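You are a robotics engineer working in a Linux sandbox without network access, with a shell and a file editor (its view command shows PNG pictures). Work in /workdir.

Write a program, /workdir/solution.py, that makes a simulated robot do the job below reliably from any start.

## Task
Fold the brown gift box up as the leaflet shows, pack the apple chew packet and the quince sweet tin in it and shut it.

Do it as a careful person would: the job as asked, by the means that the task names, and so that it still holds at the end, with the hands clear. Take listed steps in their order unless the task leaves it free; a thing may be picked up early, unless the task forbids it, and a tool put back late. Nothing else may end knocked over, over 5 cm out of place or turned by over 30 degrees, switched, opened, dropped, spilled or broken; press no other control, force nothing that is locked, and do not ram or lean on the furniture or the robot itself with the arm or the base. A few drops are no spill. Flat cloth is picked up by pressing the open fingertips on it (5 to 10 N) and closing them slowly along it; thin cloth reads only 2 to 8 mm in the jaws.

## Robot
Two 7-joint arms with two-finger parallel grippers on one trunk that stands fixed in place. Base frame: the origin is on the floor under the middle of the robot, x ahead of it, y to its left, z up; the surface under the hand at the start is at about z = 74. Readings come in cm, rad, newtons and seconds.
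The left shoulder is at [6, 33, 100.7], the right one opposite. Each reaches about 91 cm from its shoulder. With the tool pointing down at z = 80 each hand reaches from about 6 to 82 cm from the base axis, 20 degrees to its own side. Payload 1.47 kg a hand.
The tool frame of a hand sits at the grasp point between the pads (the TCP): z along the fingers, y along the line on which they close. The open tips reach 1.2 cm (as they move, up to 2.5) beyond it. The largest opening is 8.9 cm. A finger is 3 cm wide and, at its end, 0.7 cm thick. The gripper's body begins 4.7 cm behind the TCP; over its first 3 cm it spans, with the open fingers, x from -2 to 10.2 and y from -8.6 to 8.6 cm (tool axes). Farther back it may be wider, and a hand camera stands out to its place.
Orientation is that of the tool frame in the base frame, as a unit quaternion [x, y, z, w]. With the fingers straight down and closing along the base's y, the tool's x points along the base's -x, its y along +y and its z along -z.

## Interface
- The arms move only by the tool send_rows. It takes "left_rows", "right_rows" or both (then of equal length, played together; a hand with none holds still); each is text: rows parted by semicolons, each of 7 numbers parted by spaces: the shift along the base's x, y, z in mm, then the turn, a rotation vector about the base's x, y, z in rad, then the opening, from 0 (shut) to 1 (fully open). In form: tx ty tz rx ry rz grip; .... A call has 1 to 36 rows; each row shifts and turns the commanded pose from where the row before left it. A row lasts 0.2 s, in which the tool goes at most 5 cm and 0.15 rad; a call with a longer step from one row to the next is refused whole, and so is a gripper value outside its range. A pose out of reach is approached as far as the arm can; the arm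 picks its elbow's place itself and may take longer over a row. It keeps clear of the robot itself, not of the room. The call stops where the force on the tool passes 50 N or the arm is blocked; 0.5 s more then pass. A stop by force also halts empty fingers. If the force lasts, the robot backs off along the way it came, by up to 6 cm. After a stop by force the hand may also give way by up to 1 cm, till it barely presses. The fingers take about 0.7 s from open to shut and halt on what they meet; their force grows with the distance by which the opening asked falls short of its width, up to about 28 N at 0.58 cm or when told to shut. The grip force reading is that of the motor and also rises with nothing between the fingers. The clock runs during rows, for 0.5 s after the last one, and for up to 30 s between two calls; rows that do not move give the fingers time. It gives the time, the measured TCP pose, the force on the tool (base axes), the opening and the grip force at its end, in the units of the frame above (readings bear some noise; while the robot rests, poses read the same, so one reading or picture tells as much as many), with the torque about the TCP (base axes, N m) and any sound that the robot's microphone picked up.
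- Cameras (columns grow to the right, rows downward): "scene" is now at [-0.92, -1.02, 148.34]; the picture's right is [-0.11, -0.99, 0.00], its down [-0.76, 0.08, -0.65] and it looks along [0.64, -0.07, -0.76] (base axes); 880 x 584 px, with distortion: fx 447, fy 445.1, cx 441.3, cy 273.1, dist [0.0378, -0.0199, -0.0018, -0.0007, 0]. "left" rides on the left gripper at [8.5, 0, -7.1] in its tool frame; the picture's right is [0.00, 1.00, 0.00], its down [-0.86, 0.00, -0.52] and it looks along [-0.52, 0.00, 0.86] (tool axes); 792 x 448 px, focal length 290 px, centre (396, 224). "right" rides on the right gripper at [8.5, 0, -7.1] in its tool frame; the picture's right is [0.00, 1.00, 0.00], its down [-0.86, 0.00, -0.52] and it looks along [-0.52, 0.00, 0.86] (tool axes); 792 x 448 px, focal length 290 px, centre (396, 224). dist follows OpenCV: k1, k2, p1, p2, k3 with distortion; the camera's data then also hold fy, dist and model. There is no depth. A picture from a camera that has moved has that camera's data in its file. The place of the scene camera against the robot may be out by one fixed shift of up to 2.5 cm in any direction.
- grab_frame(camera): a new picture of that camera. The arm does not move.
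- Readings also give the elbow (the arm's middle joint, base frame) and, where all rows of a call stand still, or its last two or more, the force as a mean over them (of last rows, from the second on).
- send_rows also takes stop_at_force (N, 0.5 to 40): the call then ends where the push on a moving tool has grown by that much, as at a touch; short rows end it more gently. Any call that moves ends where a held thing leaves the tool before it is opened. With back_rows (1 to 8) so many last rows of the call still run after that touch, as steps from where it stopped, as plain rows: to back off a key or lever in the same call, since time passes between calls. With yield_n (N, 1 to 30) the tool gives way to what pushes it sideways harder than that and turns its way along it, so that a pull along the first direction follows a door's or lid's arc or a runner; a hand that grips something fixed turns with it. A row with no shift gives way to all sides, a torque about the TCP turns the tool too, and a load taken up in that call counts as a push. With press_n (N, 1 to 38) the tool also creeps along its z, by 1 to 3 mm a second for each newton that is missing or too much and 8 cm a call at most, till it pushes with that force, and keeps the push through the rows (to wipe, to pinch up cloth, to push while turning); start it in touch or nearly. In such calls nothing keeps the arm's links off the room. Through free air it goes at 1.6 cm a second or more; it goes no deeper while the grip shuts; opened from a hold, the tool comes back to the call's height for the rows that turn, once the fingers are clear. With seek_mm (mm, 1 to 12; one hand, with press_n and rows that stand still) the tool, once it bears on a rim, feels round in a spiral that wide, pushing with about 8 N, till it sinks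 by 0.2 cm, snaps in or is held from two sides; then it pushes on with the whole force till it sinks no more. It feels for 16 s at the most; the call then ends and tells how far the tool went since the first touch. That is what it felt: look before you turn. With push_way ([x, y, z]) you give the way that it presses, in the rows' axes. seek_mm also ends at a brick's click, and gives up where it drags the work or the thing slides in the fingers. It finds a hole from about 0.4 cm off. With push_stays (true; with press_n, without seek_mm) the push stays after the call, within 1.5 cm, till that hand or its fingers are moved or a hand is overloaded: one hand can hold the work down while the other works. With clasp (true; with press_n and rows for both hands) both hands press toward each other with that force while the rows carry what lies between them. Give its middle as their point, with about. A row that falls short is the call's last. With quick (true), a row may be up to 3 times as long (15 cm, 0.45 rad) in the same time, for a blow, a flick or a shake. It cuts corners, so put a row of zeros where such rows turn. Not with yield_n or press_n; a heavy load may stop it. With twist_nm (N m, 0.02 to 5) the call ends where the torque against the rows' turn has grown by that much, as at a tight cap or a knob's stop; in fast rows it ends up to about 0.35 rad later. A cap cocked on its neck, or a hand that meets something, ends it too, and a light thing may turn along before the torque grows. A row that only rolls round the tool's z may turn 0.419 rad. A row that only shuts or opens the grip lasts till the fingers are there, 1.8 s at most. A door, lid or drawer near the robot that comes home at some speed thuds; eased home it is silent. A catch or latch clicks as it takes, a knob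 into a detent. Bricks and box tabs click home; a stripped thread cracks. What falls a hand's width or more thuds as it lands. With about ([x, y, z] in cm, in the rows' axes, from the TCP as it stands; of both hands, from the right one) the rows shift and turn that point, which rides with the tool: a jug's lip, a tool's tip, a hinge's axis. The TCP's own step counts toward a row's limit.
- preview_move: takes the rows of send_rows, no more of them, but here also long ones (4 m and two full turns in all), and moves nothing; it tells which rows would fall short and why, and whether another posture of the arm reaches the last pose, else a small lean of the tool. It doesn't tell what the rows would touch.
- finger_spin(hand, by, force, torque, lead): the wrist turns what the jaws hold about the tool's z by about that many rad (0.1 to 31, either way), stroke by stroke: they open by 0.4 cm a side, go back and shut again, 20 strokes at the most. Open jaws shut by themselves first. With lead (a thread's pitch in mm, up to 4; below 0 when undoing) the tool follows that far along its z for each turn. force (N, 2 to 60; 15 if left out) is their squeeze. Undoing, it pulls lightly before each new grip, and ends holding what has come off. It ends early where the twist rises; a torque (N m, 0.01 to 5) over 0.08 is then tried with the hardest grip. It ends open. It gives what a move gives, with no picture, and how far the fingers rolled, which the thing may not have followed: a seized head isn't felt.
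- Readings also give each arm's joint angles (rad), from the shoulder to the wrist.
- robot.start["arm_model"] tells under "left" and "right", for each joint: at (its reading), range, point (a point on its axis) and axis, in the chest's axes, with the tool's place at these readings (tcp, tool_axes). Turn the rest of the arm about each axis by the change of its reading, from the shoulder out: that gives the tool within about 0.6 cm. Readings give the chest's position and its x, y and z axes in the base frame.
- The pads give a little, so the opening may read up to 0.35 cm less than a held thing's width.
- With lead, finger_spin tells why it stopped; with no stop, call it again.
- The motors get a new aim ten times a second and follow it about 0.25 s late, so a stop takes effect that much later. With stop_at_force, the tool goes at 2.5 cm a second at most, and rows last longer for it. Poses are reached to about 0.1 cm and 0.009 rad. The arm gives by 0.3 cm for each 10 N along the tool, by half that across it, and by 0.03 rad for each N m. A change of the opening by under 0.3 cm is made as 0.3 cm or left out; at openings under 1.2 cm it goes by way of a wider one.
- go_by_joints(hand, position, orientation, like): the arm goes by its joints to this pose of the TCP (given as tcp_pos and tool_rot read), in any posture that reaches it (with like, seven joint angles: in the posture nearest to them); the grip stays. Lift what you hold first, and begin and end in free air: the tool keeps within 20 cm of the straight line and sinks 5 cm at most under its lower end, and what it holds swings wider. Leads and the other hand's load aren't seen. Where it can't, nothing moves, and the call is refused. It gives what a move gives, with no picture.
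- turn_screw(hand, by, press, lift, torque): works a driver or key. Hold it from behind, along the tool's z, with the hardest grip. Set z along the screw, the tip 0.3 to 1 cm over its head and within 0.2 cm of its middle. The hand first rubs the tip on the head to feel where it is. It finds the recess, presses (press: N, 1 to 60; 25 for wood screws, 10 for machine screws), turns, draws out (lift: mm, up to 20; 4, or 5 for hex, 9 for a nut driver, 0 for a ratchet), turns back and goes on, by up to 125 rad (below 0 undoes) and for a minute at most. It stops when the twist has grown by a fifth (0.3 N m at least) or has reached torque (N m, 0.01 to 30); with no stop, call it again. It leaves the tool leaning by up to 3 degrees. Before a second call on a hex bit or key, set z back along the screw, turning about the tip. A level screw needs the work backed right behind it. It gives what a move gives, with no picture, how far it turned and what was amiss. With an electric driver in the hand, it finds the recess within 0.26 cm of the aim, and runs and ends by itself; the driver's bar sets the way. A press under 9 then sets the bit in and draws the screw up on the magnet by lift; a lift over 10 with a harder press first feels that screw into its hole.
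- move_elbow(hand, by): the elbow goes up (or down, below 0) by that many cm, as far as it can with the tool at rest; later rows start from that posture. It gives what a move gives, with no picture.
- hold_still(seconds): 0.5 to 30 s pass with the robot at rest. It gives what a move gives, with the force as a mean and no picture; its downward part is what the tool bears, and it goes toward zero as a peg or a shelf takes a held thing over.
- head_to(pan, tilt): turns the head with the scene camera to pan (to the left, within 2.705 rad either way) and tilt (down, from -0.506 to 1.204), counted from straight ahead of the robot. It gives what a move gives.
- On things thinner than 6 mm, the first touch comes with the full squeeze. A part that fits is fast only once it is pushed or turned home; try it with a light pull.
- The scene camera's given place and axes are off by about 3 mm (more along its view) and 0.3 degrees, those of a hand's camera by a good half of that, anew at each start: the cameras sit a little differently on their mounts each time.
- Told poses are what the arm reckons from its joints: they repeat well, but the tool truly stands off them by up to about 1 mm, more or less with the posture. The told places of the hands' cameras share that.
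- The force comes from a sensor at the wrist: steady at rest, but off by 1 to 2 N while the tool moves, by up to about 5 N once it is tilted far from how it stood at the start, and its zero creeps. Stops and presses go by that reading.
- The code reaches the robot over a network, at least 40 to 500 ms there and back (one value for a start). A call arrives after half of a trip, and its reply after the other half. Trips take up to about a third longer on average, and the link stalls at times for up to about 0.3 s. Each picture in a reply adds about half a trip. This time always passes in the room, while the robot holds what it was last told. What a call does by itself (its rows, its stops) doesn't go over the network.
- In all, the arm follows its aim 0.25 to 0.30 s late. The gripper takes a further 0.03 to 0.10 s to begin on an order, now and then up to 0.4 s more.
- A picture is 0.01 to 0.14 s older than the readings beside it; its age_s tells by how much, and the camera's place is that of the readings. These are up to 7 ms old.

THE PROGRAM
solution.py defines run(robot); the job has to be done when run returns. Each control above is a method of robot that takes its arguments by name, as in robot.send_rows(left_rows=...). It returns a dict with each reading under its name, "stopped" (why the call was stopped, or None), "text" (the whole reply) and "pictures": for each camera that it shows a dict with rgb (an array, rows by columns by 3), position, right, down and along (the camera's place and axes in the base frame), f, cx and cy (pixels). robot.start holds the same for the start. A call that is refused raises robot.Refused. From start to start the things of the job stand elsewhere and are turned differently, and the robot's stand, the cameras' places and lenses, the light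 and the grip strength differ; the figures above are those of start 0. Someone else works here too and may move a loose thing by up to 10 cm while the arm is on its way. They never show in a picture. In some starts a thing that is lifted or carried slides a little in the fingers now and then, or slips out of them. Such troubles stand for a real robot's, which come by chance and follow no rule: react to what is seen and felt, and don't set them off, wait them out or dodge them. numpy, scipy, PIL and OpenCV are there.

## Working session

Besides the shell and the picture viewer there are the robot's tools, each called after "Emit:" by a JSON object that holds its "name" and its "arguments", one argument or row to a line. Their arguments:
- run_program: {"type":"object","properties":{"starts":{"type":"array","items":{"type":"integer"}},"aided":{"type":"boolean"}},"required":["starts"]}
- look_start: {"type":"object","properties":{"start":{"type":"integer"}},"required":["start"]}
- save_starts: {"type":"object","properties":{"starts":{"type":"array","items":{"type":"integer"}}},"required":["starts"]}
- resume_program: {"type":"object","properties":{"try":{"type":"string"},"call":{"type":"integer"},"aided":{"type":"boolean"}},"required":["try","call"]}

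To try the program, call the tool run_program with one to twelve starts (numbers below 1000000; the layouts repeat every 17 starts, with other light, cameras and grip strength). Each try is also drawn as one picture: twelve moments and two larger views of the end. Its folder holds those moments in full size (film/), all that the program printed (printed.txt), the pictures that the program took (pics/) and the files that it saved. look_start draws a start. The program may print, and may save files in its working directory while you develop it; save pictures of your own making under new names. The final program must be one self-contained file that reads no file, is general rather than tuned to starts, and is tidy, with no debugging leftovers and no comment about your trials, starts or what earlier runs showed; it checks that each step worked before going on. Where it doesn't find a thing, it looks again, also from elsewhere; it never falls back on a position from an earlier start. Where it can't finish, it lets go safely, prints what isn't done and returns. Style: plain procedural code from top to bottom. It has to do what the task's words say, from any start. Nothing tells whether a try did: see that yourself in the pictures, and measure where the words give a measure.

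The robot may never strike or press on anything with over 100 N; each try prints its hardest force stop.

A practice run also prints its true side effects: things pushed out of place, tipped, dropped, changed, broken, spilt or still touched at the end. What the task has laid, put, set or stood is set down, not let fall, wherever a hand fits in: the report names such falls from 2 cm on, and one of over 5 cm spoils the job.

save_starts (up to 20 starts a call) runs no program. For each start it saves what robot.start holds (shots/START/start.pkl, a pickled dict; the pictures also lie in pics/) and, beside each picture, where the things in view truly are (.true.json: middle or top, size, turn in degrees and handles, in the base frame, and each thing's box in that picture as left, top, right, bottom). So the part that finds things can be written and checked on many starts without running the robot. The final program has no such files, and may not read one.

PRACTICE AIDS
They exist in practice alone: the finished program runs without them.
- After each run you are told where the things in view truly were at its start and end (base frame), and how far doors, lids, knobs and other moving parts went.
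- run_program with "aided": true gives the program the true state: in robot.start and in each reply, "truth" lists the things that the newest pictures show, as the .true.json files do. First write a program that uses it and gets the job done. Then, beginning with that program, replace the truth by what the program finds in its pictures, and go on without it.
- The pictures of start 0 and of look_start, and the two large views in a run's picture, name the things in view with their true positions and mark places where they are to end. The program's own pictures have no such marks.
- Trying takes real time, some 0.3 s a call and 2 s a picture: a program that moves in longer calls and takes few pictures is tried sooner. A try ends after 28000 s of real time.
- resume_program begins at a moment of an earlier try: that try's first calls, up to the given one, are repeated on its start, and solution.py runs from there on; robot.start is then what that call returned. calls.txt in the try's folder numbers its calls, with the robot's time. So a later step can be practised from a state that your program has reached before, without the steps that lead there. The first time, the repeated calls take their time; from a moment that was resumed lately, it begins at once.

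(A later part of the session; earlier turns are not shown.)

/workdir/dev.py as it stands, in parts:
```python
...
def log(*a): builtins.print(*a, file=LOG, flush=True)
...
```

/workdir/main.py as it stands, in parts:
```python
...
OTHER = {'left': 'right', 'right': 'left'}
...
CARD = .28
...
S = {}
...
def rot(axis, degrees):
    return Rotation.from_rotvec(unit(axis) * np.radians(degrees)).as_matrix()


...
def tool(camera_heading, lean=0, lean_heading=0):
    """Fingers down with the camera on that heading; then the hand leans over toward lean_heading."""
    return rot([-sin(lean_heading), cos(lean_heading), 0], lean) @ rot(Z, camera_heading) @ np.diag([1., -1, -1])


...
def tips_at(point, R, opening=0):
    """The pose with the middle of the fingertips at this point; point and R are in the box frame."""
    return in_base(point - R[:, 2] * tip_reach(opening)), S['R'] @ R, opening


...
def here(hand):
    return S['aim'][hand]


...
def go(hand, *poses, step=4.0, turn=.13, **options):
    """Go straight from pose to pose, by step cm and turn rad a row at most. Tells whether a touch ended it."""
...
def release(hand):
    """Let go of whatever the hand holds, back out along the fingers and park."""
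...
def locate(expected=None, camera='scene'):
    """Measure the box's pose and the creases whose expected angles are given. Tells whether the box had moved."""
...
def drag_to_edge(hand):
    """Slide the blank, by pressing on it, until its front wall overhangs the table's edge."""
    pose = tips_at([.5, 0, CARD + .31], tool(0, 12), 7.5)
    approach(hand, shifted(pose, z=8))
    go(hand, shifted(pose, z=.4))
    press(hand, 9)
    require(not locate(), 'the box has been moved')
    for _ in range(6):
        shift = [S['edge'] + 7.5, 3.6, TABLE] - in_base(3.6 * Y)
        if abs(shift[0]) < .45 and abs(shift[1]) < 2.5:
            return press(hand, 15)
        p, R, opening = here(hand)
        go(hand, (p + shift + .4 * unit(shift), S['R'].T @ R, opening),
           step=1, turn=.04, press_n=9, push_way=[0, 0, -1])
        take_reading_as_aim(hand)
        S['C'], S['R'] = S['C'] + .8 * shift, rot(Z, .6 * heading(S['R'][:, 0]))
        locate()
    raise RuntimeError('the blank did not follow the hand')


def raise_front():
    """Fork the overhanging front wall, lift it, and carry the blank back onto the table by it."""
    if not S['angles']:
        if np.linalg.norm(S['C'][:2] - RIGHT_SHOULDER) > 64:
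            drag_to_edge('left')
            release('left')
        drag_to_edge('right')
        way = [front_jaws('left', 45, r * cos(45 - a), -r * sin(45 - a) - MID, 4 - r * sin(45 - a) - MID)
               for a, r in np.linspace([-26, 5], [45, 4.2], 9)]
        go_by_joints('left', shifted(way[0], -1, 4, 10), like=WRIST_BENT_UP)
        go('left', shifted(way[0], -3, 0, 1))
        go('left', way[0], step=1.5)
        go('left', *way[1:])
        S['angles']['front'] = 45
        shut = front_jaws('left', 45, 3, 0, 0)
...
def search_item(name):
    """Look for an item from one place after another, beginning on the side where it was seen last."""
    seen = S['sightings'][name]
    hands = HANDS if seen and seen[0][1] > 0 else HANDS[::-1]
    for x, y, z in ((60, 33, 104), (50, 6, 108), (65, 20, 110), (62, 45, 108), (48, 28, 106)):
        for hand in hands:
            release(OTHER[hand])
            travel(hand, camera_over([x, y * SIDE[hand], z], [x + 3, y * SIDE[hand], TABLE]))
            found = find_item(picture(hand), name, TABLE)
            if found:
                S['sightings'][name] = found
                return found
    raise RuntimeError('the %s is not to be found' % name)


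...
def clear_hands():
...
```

```bash
cd /workdir; for r in 206 207; do echo == $r; awk '/STEP raising the front wall/{f=1} /STEP raising the back wall/{f=0} f' runs/042_start$r/log.txt | cut -c1-190 | head -$([ $r = 206 ] && echo 20 || echo 12); done; for d in runs/042_*; do echo -n "$d $(grep -m1 'bend_front<fold_side' $d/log.txt | grep -o ' g[0-9]* ')"; grep 'reach_under_side<fold_side l' $d/log.txt | grep -v travel | head -1 | sed 's/.*|//' | cut -c1-40; done
```

```text
== 206
STEP raising the front wall call 13 35s
. 14 41s travel<approach<drag_to_edge<raise_front l p[58.  10.7 85.9] F[-2.  4.  1.] w7.48 g0 q[ 0.5  0.5 -0.2  1.6  0.3  1.1  0.3] | 58.3,7.7,19
REACH 14 travel<approach<drag_to_edge<raise_front row 17 (row 17: the arm would meet the other arm; short by 1.6 cm and 0.105 rad)
PRINT While raising the front wall: the left hand could not reach.
. 15 42s release<clear_hands l p[59.  11.7 92.6] F[  2.   3. -14.] w7.44 g0 q[ 0.4  0.5 -0.2  1.5  0.2  1.3  0.4] | 58.3,7.7,19
. 16 44s travel<park<release<clear_hands l p[57.8 15.5 93.4] F[0. 3. 1.] w7.48 g0 q[ 0.4  0.4 -0.1  1.6  0.2  1.3  0.1] | 58.3,7.7,19
STOP 16 travel<park<release<clear_hands stopped in row 5 (left hand): the force on the tool passed its limit a
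PRINT While letting go: the left hand was stopped.
. 17 45s release<clear_hands l p[58.8 15.7 97.9] F[ 1.  0. -0.] w7.48 g0 q[ 0.4  0.4 -0.1  1.4  0.2  1.5  0.1] | 58.3,7.7,19
STOP 17 release<clear_hands stopped in row 4 (right hand): the force on the tool passed its limit 
PRINT While letting go: the left hand was stopped.
. 18 50s travel<park<release<clear_hands r p[ 45.9 -26.4 100.2] F[0. 1. 0.] w8.88 g0 q[ 1.3 -0.5 -1.1  2.1 -0.2  1.3 -1.4] | 58.3,7.7,19
. 19 52s go_by_joints<park<release<clear_hands r p[ 48. -30.  98.] F[0. 1. 0.] w8.88 g0 q[ 0.2 -0.2 -0.3  2.2  0.3  1.1 -1.8] | 58.3,7.7,19
. 20 54s travel<approach<drag_to_edge<raise_front l p[59.2  8.  84.2] F[ 0. -0. -0.] w7.48 g0 q[ 0.5  0.6 -0.1  1.5  0.2  1.2  0.6] | 58.3,7.7,19
LOC d7 approach<drag_to_edge<raise_front was 58.28,7.70,19.0 fit 58.28,7.76,19.0 q137 far q137 {} | 58.3,7.7,19
. 22 57s drag_to_edge<raise_front l p[59.   8.  76.6] F[-0.  0.  0.] w7.48 g0 q[ 0.5  0.8 -0.1  1.5  0.3  1.   0.6] | 58.3,7.7,19
. 23 58s press<drag_to_edge<raise_front l p[59.1  7.9 76.2] F[-2.  0.  8.] w7.56 g2 q[ 0.5  0.8 -0.1  1.5  0.3  1.   0.6] | 58.4,7.6,19
LOC d8 drag_to_edge<raise_front was 58.28,7.73,19.0 fit 58.28,7.79,18.8 q133 far q133 {} | 58.4,7.6,19
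. 25 63s drag_to_edge<raise_front l p[54.8  0.3 76.2] F[ 1.  3. 10.] w7.63 g4 q[ 0.6  0.8 -0.1  1.5  0.2  1.   0.5] | 55.3,1.9,14
LOC d9 drag_to_edge<raise_front was 54.67,1.71,11.4 fit 55.27,1.85,13.9 q127 far q127 {} | 55.3,1.9,14
== 207
STEP raising the front wall call 13 37s
. 14 42s travel<approach<drag_to_edge<raise_front l p[56.7 10.3 87.5] F[-7.  6.  4.] w7.48 g0 q[ 0.5  0.5 -0.1  1.7  0.2  1.1 -0.1] | 58.5,4.5,-4
REACH 14 travel<approach<drag_to_edge<raise_front row 12 (row 12: the arm would meet the other arm; short by 0.8 cm and 0.035 rad)
PRINT While raising the front wall: the left hand could not reach.
. 15 43s release<clear_hands l p[57.7 11.2 94.5] F[-4.  8. -8.] w7.32 g0 q[ 0.4  0.4 -0.1  1.5  0.2  1.3 -0.1] | 58.5,4.5,-4
. 16 46s travel<park<release<clear_hands l p[48.  29.9 97.8] F[ 0. -0. -0.] w7.48 g0 q[ 0.2 -0.2 -0.2  2.2  0.3  1.1 -1.8] | 58.5,4.5,-4
. 17 47s go_by_joints<park<release<clear_hands l p[48. 30. 98.] F[-0. -0. -0.] w7.48 g0 q[ 0.2 -0.2 -0.2  2.2  0.3  1.2 -1.8] | 58.5,4.5,-4
. 18 52s travel<park<release<clear_hands r p[ 48.  -30.   97.9] F[-0. -0.  0.] w8.88 g0 q[ 1.3 -0.6 -1.2  2.2 -0.2  1.1 -1.3] | 58.5,4.5,-4
. 19 54s go_by_joints<park<release<clear_hands r p[ 48. -30.  98.] F[-0. -0.  0.] w8.88 g0 q[ 0.2 -0.2 -0.3  2.2  0.3  1.1 -1.8] | 58.5,4.5,-4
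LOC d7 search_box<bring_home was 58.41,4.36,-4.1 fit 58.41,4.36,-3.9 q123 far q123 {} | 58.5,4.5,-4
. 21 60s travel<approach<drag_to_edge<raise_front l p[59.2  4.4 84.2] F[ 0.  1. -0.] w7.48 g0 q[ 0.6  0.8 -0.2  1.3  0.2  1.3  0.3] | 58.5,4.5,-4
LOC d8 approach<drag_to_edge<raise_front was 58.41,4.36,-4.0 fit 58.41,4.36,-4.2 q111 far q111 {} | 58.5,4.5,-4
runs/042_start206  g25  53.9,0.2,0 t10 f=66 lfe=82 lo=3 lbe=80 
runs/042_start207  g24  53.9,0.3,0 t10 f=64 lfe=83 lo=3 lbe=82 
runs/042_start318  g21  53.9,0.0,0 t10 f=66 lfe=82 lo=3 lbe=80 
runs/042_start401  g22  54.0,0.2,0 t10 f=65 lfe=81 lo=3 lbe=81 
runs/042_start501  g25  53.8,0.2,0 t10 f=65 lfe=82 lo=4 lbe=82 
runs/042_start502  g25  53.9,0.1,0 t10 lfe=84 f=63 lo=3 lbe=82 
runs/042_start503  g20  53.9,0.2,0 t10 f=66 lfe=81 lo=4 lbe=82 
runs/042_start504  g25  54.0,0.2,0 t10 f=66 lfe=82 lo=3 lbe=80 
runs/042_start506  g19  53.9,0.2,0 t10 f=65 lfe=82 lo=4 lbe=83 
runs/042_start507  g25  54.0,0.2,0 t10 f=65 lfe=81 lo=4 lbe=82 
runs/042_start508  g25  54.1,0.3,0 t10 f=65 lfe=82 lo=3 lbe=82 
runs/042_start509  g25  54.0,0.2,0 t10 f=65 lfe=82 lo=4 lbe=82 
```

```bash
cd /workdir && python - <<'E'
s=open('main.py').read()
def rep(a,b):
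    global s
    assert s.count(a)==1,(s.count(a),a)
    s=s.replace(a,b)
rep('''            drag_to_edge('left')
            release('left')
''','''            drag_to_edge('left')
''')
rep('''    pose = tips_at([.5, 0, CARD + .31], tool(0, 12), 7.5)
''','''    release(OTHER[hand])
    pose = tips_at([.5, 0, CARD + .31], tool(0, 12), 7.5)
''')
open('main.py','w').write(s)
E
cat runs/042_*/log.txt | grep -E "^(REACH|LIMIT)" | sed -E 's/^REACH [0-9]+/REACH/; s/row [0-9]+//g; s/\[.*//; s/short by/by/' | cut -c1-135 | sort | uniq -c | sort -rn | head -14
for r in 318 502 206; do echo == $r; awk '/STEP packing the apple/{f=1} /STEP packing the quince/{f=0} f' runs/042_start$r/log.txt | grep -E "^ITEM|PRINT|^STOP" | sed 's/array//' | cut -c1-110| head -6; done
for r in 318 206 207 507; do echo -n "$r drags: "; awk '/STEP raising the front wall/{f=1} /STEP raising the back wall/{f=0} f' runs/042_start$r/log.txt | grep -E "^LOC d[0-9]+ drag" | sed 's/.*| //' | tr '\n' ';'; echo; done
```

```text
      5 LIMIT hold_front<crease_front left 
      2 REACH grip<pinch_side<roll_side_over<fold_side  (: the arm can't take that pose from this posture; by 0.0 cm and 0.07 rad)
      1 REACH travel<approach<drag_to_edge<raise_front  (: the arm would meet the other arm; by 1.6 cm and 0.105 rad)
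      1 REACH travel<approach<drag_to_edge<raise_front  (: the arm would meet the other arm; by 1.5 cm and 0.087 rad)
      1 REACH travel<approach<drag_to_edge<raise_front  (: the arm would meet the other arm; by 1.1 cm and 0.07 rad)
      1 REACH travel<approach<drag_to_edge<raise_front  (: the arm would meet the other arm; by 0.8 cm and 0.035 rad)
      1 LIMIT go_by_joints<raise_front left 
== 318
ITEM d34 apple (([ 62.47, -31.54,  74.  ]), 148) ([62.5, -31.8, 74.9], 147.0)
ITEM d35 apple (([ 62.52, -31.57,  74.  ]), 147) ([62.5, -31.8, 74.9], 147.0)
STOP 268 pick_item<pack stopped in row 12 (right hand): the force on the tool changed by as mu
PRINT While packing the apple chew packet: something is in the way of the fingers.
ITEM d37 apple (([ 65.69, -24.76,  74.  ]), 147) ([65.7, -25.1, 74.9], 147.0)
ITEM d38 apple (([ 65.78, -24.85,  74.  ]), 147) ([65.7, -25.1, 74.9], 147.0)
== 502
ITEM d30 apple (([ 63. , -40.5,  74. ]), 57) ([63.1, -40.5, 74.9], 57.0)
ITEM d31 apple (([ 63.07, -40.61,  74.  ]), 57) ([63.1, -40.5, 74.9], 57.0)
STOP 247 pick_item<pack stopped in row 12 (right hand): the force on the tool changed by as mu
PRINT While packing the apple chew packet: something is in the way of the fingers.
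ITEM d33 apple (([ 58.2 , -40.88,  74.  ]), 55) ([58.0, -41.3, 74.9], 55.0)
ITEM d34 apple (([ 57.93, -41.44,  74.  ]), 55) ([58.0, -41.3, 74.9], 55.0)
== 206
ITEM d34 apple (([ 73.84, -29.5 ,  74.  ]), 94) ([73.6, -29.5, 74.9], 94.0)
ITEM d35 apple (([ 73.7 , -29.24,  74.  ]), 94) ([73.6, -29.5, 74.9], 94.0)
ITEM d36 apple (([ 73.68, -29.34,  74.  ]), 94) ([73.6, -29.5, 74.9], 94.0)
STOP 280 travel<carry_over_wall<pack stopped in row 6 (right hand): the held thing left the tool; the comma
PRINT While packing the apple chew packet: the apple chew packet is not in the jaws.
ITEM d38 apple (([ 63.27, -25.47,  74.  ]), 91) ([63.1, -25.4, 74.9], 91.0)
318 drags: 58.4,9.1,0;49.1,1.3,5;48.1,-0.1,4;47.9,-0.1,3;
206 drags: 58.4,7.6,19;55.3,1.9,14;54.2,0.3,11;53.8,-0.1,10;53.6,-0.1,10;
207 drags: 58.6,4.4,-4;53.4,1.0,0;53.2,1.1,0;
507 drags: 53.6,9.7,-4;48.2,1.8,-1;48.1,1.8,-1;
```

```bash
cd /workdir && grep -h LIMIT runs/042_*/log.txt | cut -c1-100; cat > ex_move.py <<'E'

# ---- experiment: the box is displaced between steps without the program's knowledge
MOVES = ('raising the back wall', 'creasing the back wall', 'folding the left ears', 'folding the left side wall', 'folding the left wing', 'packing the quince sweet tin', 'shutting the lid')
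_att2 = attempt
def attempt(what, *a):
    if what in MOVES:
        clear_hands(); locate()
        rng = D.setdefault('rng', np.random.default_rng(int(S['readings']['clock'] * 1000)))
        C, R = S['C'], S['R']
        far = 7 if 'left top' in S['angles'] else 4
        d = np.array([rng.uniform(1, 5), rng.choice([-1, 1]) * far, 0]); t = rng.uniform(-8, 8)
        hand = 'right' if 'right top' in S['angles'] else 'left'
        (hold_side if hand == 'right' else hold_front)(hand)
        p, Q, o = here(hand); T = rot(Z, t)
        go(hand, (S['C'] + d + T @ (p - S['C']), T @ Q, o), step=1.5, turn=.05)
        release(hand); S['C'], S['R'] = C, R
        log('MOVED', what, d, round(t))
    return _att2(what, *a)
E
cat main.py dev.py ex_move.py > solution.py
```

```text
LIMIT hold_front<crease_front left [ 2.96 -0.95 -2.18  2.64  0.43 -1.19 -1.97]
LIMIT hold_front<crease_front left [ 2.96 -0.94 -2.18  2.63  0.45 -1.18 -1.97]
LIMIT hold_front<crease_front left [ 2.97 -0.94 -2.18  2.64  0.45 -1.19 -1.97]
LIMIT hold_front<crease_front left [ 2.96 -0.94 -2.19  2.65  0.42 -1.19 -1.96]
LIMIT hold_front<crease_front left [ 2.96 -0.94 -2.17  2.64  0.45 -1.18 -1.98]
LIMIT go_by_joints<raise_front left [ 1.71  0.19 -1.08  3.08 -0.1  -0.9  -0.95]
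```

Emit:
{"name": "run_program", "arguments": {
  "starts": [206,207,318],
  "aided": true
}}

```text
start 206: the program ran to its end; ended at 1038 s after 491 calls; force stops 0; side effects: none; picture: runs/043_start206/film.png
truly, at the start (base frame, cm): brown gift box middle [58.3, 7.7, 74.1], turned -71.0 degrees; apple chew packet middle [73.6, -29.5, 74.9], turned 94.0 degrees; brown gift box inside top [58.7, 7.8, 74.3], turned -71.0 degrees; quince sweet tin middle [74.1, 39.3, 74.9], turned -118.0 degrees
truly, at the end (base frame, cm): brown gift box middle [54.1, -0.5, 74.1], turned -90.0 degrees; apple chew packet middle [54.6, -0.6, 75.2], turned 90.0 degrees; brown gift box inside top [54.5, -0.5, 74.3], turned -90.0 degrees; quince sweet tin middle [53.9, -1.8, 77.0], turned -89.0 degrees; brown gift box right wall top middle [54.1, -9.0, 80.3], turned to 84.2 degrees (shut 90.0, open 0.0); brown gift box left wall top middle [54.1, 8.1, 80.2], turned to 92.9 degrees (shut 90.0, open 0.0); brown gift box right front ear middle [51.1, -9.0, 77.1], turned to 89.5 degrees (shut 90.0, open 0.0); brown gift box right outer wall middle [54.1, -9.3, 77.2], turned to 89.6 degrees (shut 90.0, open 0.0); brown gift box right inner wall middle [54.1, -8.6, 77.3], turned to 95.1 degrees (shut 90.0, open 0.0); brown gift box left front ear middle [51.0, 8.0, 77.1], turned to 89.5 degrees (shut 90.0, open 0.0); brown gift box right lid wing middle [54.2, -8.0, 77.8], turned to 95.2 degrees (shut 90.0, open 0.0); brown gift box left outer wall middle [54.1, 8.4, 77.2], turned to 89.6 degrees (shut 90.0, open 0.0); brown gift box left inner wall middle [54.1, 7.7, 77.2], turned to 86.4 degrees (shut 90.0, open 0.0); brown gift box left lid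 wing middle [54.2, 7.1, 77.8], turned to 93.8 degrees (shut 90.0, open 0.0); brown gift box left back ear middle [57.0, 8.1, 77.0], turned to 89.5 degrees (shut 90.0, open 0.0); brown gift box lid middle [54.1, -0.5, 80.0], turned to 91.2 degrees (shut 90.0, open 0.0)
truly, parts that move: brown gift box left outer wall turns from 90 (shut) to 0 (open) degrees: -0 at the start, -0 to 90.5 on the way, 89.6 at the end; brown gift box left front ear turns from 90 (shut) to 0 (open) degrees: -0 at the start, -0 to 138.8 on the way, 89.5 at the end; brown gift box left wall top turns from 90 (shut) to 0 (open) degrees: 0 at the start, -0.2 to 99.3 on the way, 92.9 at the end; brown gift box front wall turns from 90 (shut) to 0 (open) degrees: 0 at the start, 0 to 127.7 on the way, 89.2 at the end; brown gift box left inner wall turns from 90 (shut) to 0 (open) degrees: 0 at the start, 0 to 109.7 on the way, 86.4 at the end; brown gift box left back ear turns from 90 (shut) to 0 (open) degrees: 0 at the start, -20.3 to 139.2 on the way, 89.5 at the end; brown gift box back wall turns from 90 (shut) to 0 (open) degrees: -0 at the start, -0.3 to 145.2 on the way, 91.2 at the end; brown gift box right front ear turns from 90 (shut) to 0 (open) degrees: -0 at the start, -0 to 141.8 on the way, 89.5 at the end
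The box is folded, packed and shut.

start 207: the program crashed; ended at 145 s after 68 calls; force stops 0; side effects: none; picture: runs/043_start207/film.png
truly, at the start (base frame, cm): brown gift box middle [58.5, 4.5, 74.1], turned -94.0 degrees; apple chew packet middle [74.2, -37.3, 74.9], turned -94.0 degrees; brown gift box inside top [58.9, 4.4, 74.3], turned -94.0 degrees; quince sweet tin middle [68.0, 39.0, 74.9], turned -49.0 degrees; brown gift box left front ear middle [51.0, 15.9, 74.1], turned to -0.0 degrees (shut 90.0, open 0.0); brown gift box left inner wall middle [59.8, 23.0, 74.1], turned to 0.0 degrees (shut 90.0, open 0.0); brown gift box left wall top middle [59.6, 19.7, 74.1], turned to 0.0 degrees (shut 90.0, open 0.0); brown gift box left outer wall middle [59.4, 16.3, 74.1], turned to -0.0 degrees (shut 90.0, open 0.0); brown gift box front wall middle [50.1, 5.1, 74.1], turned to 0.0 degrees (shut 90.0, open 0.0); brown gift box left back ear middle [67.6, 14.7, 74.1], turned to 0.0 degrees (shut 90.0, open 0.0); brown gift box back wall middle [67.0, 3.9, 74.1], turned to -0.0 degrees (shut 90.0, open 0.0); brown gift box left lid wing middle [76.0, 13.2, 74.1], turned to 0.0 degrees (shut 90.0, open 0.0); brown gift box right front ear middle [49.5, -5.8, 74.1], turned to -0.0 degrees (shut 90.0, open 0.0); brown gift box lid middle [75.2, 3.3, 74.1], turned to -0.0 degrees (shut 90.0, open 0.0); brown gift box right outer wall middle [57.7, -7.4, 74.1], turned to -0.0 degrees (shut 90.0, open 0.0)
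truly, at the end (base frame, cm): brown gift box middle [58.4, -3.8, 74.2], turned -84.0 degrees; apple chew packet middle [74.2, -37.3, 74.9], turned -94.0 degrees; brown gift box inside top [58.8, -3.8, 74.3], turned -84.0 degrees; quince sweet tin middle [68.0, 39.0, 74.9], turned -49.0 degrees; brown gift box left front ear middle [49.6, 6.2, 75.8], turned to 0.0 degrees (shut 90.0, open 0.0); brown gift box left inner wall middle [56.5, 14.7, 74.2], turned to -0.0 degrees (shut 90.0, open 0.0); brown gift box left wall top middle [56.8, 11.4, 74.2], turned to -0.0 degrees (shut 90.0, open 0.0); brown gift box left outer wall middle [57.2, 8.0, 74.2], turned to 0.4 degrees (shut 90.0, open 0.0); brown gift box front wall middle [50.6, -4.6, 75.9], turned to 35.4 degrees (shut 90.0, open 0.0); brown gift box left back ear middle [65.6, 7.9, 74.2], turned to 0.2 degrees (shut 90.0, open 0.0); brown gift box right front ear middle [51.8, -15.4, 75.8], turned to 0.0 degrees (shut 90.0, open 0.0); brown gift box right inner wall middle [60.3, -22.3, 74.2], turned to -0.0 degrees (shut 90.0, open 0.0); brown gift box right wall top middle [60.0, -19.0, 74.2], turned to -0.0 degrees (shut 90.0, open 0.0); brown gift box right outer wall middle [59.6, -15.7, 74.2], turned to 0.4 degrees (shut 90.0, open 0.0); brown gift box back wall middle [66.8, -2.9, 74.1], turned to 0.1 degrees (shut 90.0, open 0.0); brown gift box left lid wing middle [74.1, 7.8, 74.2], turned to 0.2 degrees (shut 90.0, open 0.0)
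truly, parts that move: brown gift box left front ear turns from 90 (shut) to 0 (open) degrees: -0 at the start, -0 to -0 on the way, 0 at the end; brown gift box left inner wall turns from 90 (shut) to 0 (open) degrees: 0 at the start, 0 to 0 on the way, -0 at the end; brown gift box left wall top turns from 90 (shut) to 0 (open) degrees: 0 at the start, 0 to 0 on the way, -0 at the end; brown gift box left outer wall turns from 90 (shut) to 0 (open) degrees: -0 at the start, -0 to 0.7 on the way, 0.4 at the end; brown gift box front wall turns from 90 (shut) to 0 (open) degrees: 0 at the start, 0 to 66.5 on the way, 35.4 at the end; brown gift box left back ear turns from 90 (shut) to 0 (open) degrees: 0 at the start, 0 to 0.2 on the way, 0.2 at the end; brown gift box back wall turns from 90 (shut) to 0 (open) degrees: -0 at the start, -0 to 2 on the way, 0.1 at the end; brown gift box left lid wing turns from 90 (shut) to 0 (open) degrees: 0 at the start, 0 to 0.2 on the way, 0.2 at the end
Traceback (most recent call last):
  File "solution.py", line 1177, in run
    if not attempt(*step):
           ~~~~~~~^^^^^^^
  File "solution.py", line 1248, in attempt
    release(hand); S['C'], S['R'] = C, R
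    ~~~~~~~^^^^^^
  File "solution.py", line 465, in release
    park(hand)
    ~~~~^^^^^^
  File "solution.py", line 445, in park
    travel(hand, pose)
    ~~~~~~^^^^^^^^^^^^
  File "solution.py", line 410, in travel
    go(hand, *way[1:], **options)
    ~~^^^^^^^^^^^^^^^^^^^^^^^^^^^
  File "solution.py", line 389, in go
    require(np.linalg.norm(here(hand)[0] - batch[-1][0]) < 1.5, 'the %s hand could not reach' % hand)
    ~~~~~~~^^^^^^^^^^^^^^^^^^^^^^^^^^^^^^^^^^^^^^^^^^^^^^^^^^^^^^^^^^^^^^^^^^^^^^^^^^^^^^^^^^^^^^^^^^
  File "solution.py", line 69, in require
    raise RuntimeError(complaint)
RuntimeError: the left hand could not reach

start 318: the program ran to its end; ended at 1128 s after 506 calls; force stops 0; side effects: none; picture: runs/043_start318/film.png
truly, at the start (base frame, cm): brown gift box middle [58.3, 9.1, 74.1], turned -90.0 degrees; apple chew packet middle [62.5, -31.8, 74.9], turned 147.0 degrees; brown gift box inside top [58.7, 9.2, 74.3], turned -90.0 degrees; quince sweet tin middle [68.5, 36.6, 74.9], turned 13.0 degrees; brown gift box right front ear middle [50.0, -1.8, 74.1], turned to -0.0 degrees (shut 90.0, open 0.0); brown gift box right inner wall middle [58.4, -9.5, 74.1], turned to 0.0 degrees (shut 90.0, open 0.0); brown gift box right wall top middle [58.4, -6.1, 74.1], turned to 0.0 degrees (shut 90.0, open 0.0); brown gift box right outer wall middle [58.4, -2.8, 74.1], turned to -0.0 degrees (shut 90.0, open 0.0); brown gift box left front ear middle [49.9, 19.9, 74.1], turned to -0.0 degrees (shut 90.0, open 0.0); brown gift box front wall middle [49.8, 9.1, 74.1], turned to 0.0 degrees (shut 90.0, open 0.0); brown gift box right back ear middle [66.7, -1.7, 74.1], turned to 0.0 degrees (shut 90.0, open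 0.0); brown gift box left wall top middle [58.1, 24.4, 74.1], turned to 0.0 degrees (shut 90.0, open 0.0); brown gift box left outer wall middle [58.2, 21.0, 74.1], turned to -0.0 degrees (shut 90.0, open 0.0); brown gift box left inner wall middle [58.1, 27.8, 74.1], turned to 0.0 degrees (shut 90.0, open 0.0); brown gift box back wall middle [66.7, 9.2, 74.1], turned to -0.0 degrees (shut 90.0, open 0.0); brown gift box left back ear middle [66.5, 20.1, 74.1], turned to 0.0 degrees (shut 90.0, open 0.0)
truly, at the end (base frame, cm): brown gift box middle [54.0, -0.5, 74.1], turned -90.0 degrees; apple chew packet middle [54.7, -0.5, 75.2], turned -90.0 degrees; brown gift box inside top [54.4, -0.5, 74.3], turned -90.0 degrees; quince sweet tin middle [54.3, -1.6, 77.0], turned -89.0 degrees; brown gift box right wall top middle [54.0, -9.1, 80.3], turned to 84.1 degrees (shut 90.0, open 0.0); brown gift box left wall top middle [54.0, 8.0, 80.2], turned to 93.0 degrees (shut 90.0, open 0.0); brown gift box right front ear middle [51.0, -9.1, 77.1], turned to 89.5 degrees (shut 90.0, open 0.0); brown gift box right outer wall middle [54.0, -9.4, 77.2], turned to 89.6 degrees (shut 90.0, open 0.0); brown gift box right inner wall middle [54.0, -8.7, 77.3], turned to 95.2 degrees (shut 90.0, open 0.0); brown gift box left front ear middle [50.9, 8.0, 77.1], turned to 89.5 degrees (shut 90.0, open 0.0); brown gift box right lid wing middle [54.1, -7.9, 77.8], turned to 99.3 degrees (shut 90.0, open 0.0); brown gift box left outer wall middle [54.0, 8.3, 77.2], turned to 89.6 degrees (shut 90.0, open 0.0); brown gift box left inner wall middle [54.0, 7.6, 77.2], turned to 86.3 degrees (shut 90.0, open 0.0); brown gift box left lid wing middle [54.1, 7.0, 77.8], turned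 to 94.4 degrees (shut 90.0, open 0.0); brown gift box left back ear middle [57.0, 8.0, 77.0], turned to 89.5 degrees (shut 90.0, open 0.0); brown gift box lid middle [54.1, -0.5, 80.0], turned to 91.4 degrees (shut 90.0, open 0.0)
truly, parts that move: brown gift box right front ear turns from 90 (shut) to 0 (open) degrees: -0 at the start, -0 to 143.5 on the way, 89.5 at the end; brown gift box right inner wall turns from 90 (shut) to 0 (open) degrees: 0 at the start, 0 to 120.5 on the way, 95.2 at the end; brown gift box right wall top turns from 90 (shut) to 0 (open) degrees: 0 at the start, -0.2 to 94 on the way, 84.1 at the end; brown gift box right outer wall turns from 90 (shut) to 0 (open) degrees: -0 at the start, -0 to 90.5 on the way, 89.6 at the end; brown gift box left front ear turns from 90 (shut) to 0 (open) degrees: -0 at the start, -0 to 138.4 on the way, 89.5 at the end; brown gift box front wall turns from 90 (shut) to 0 (open) degrees: 0 at the start, 0 to 126.9 on the way, 89.3 at the end; brown gift box right back ear turns from 90 (shut) to 0 (open) degrees: 0 at the start, -17.3 to 142 on the way, 89.5 at the end; brown gift box left wall top turns from 90 (shut) to 0 (open) degrees: 0 at the start, -0.2 to 99.4 on the way, 93 at the end
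The box is folded, packed and shut.
```

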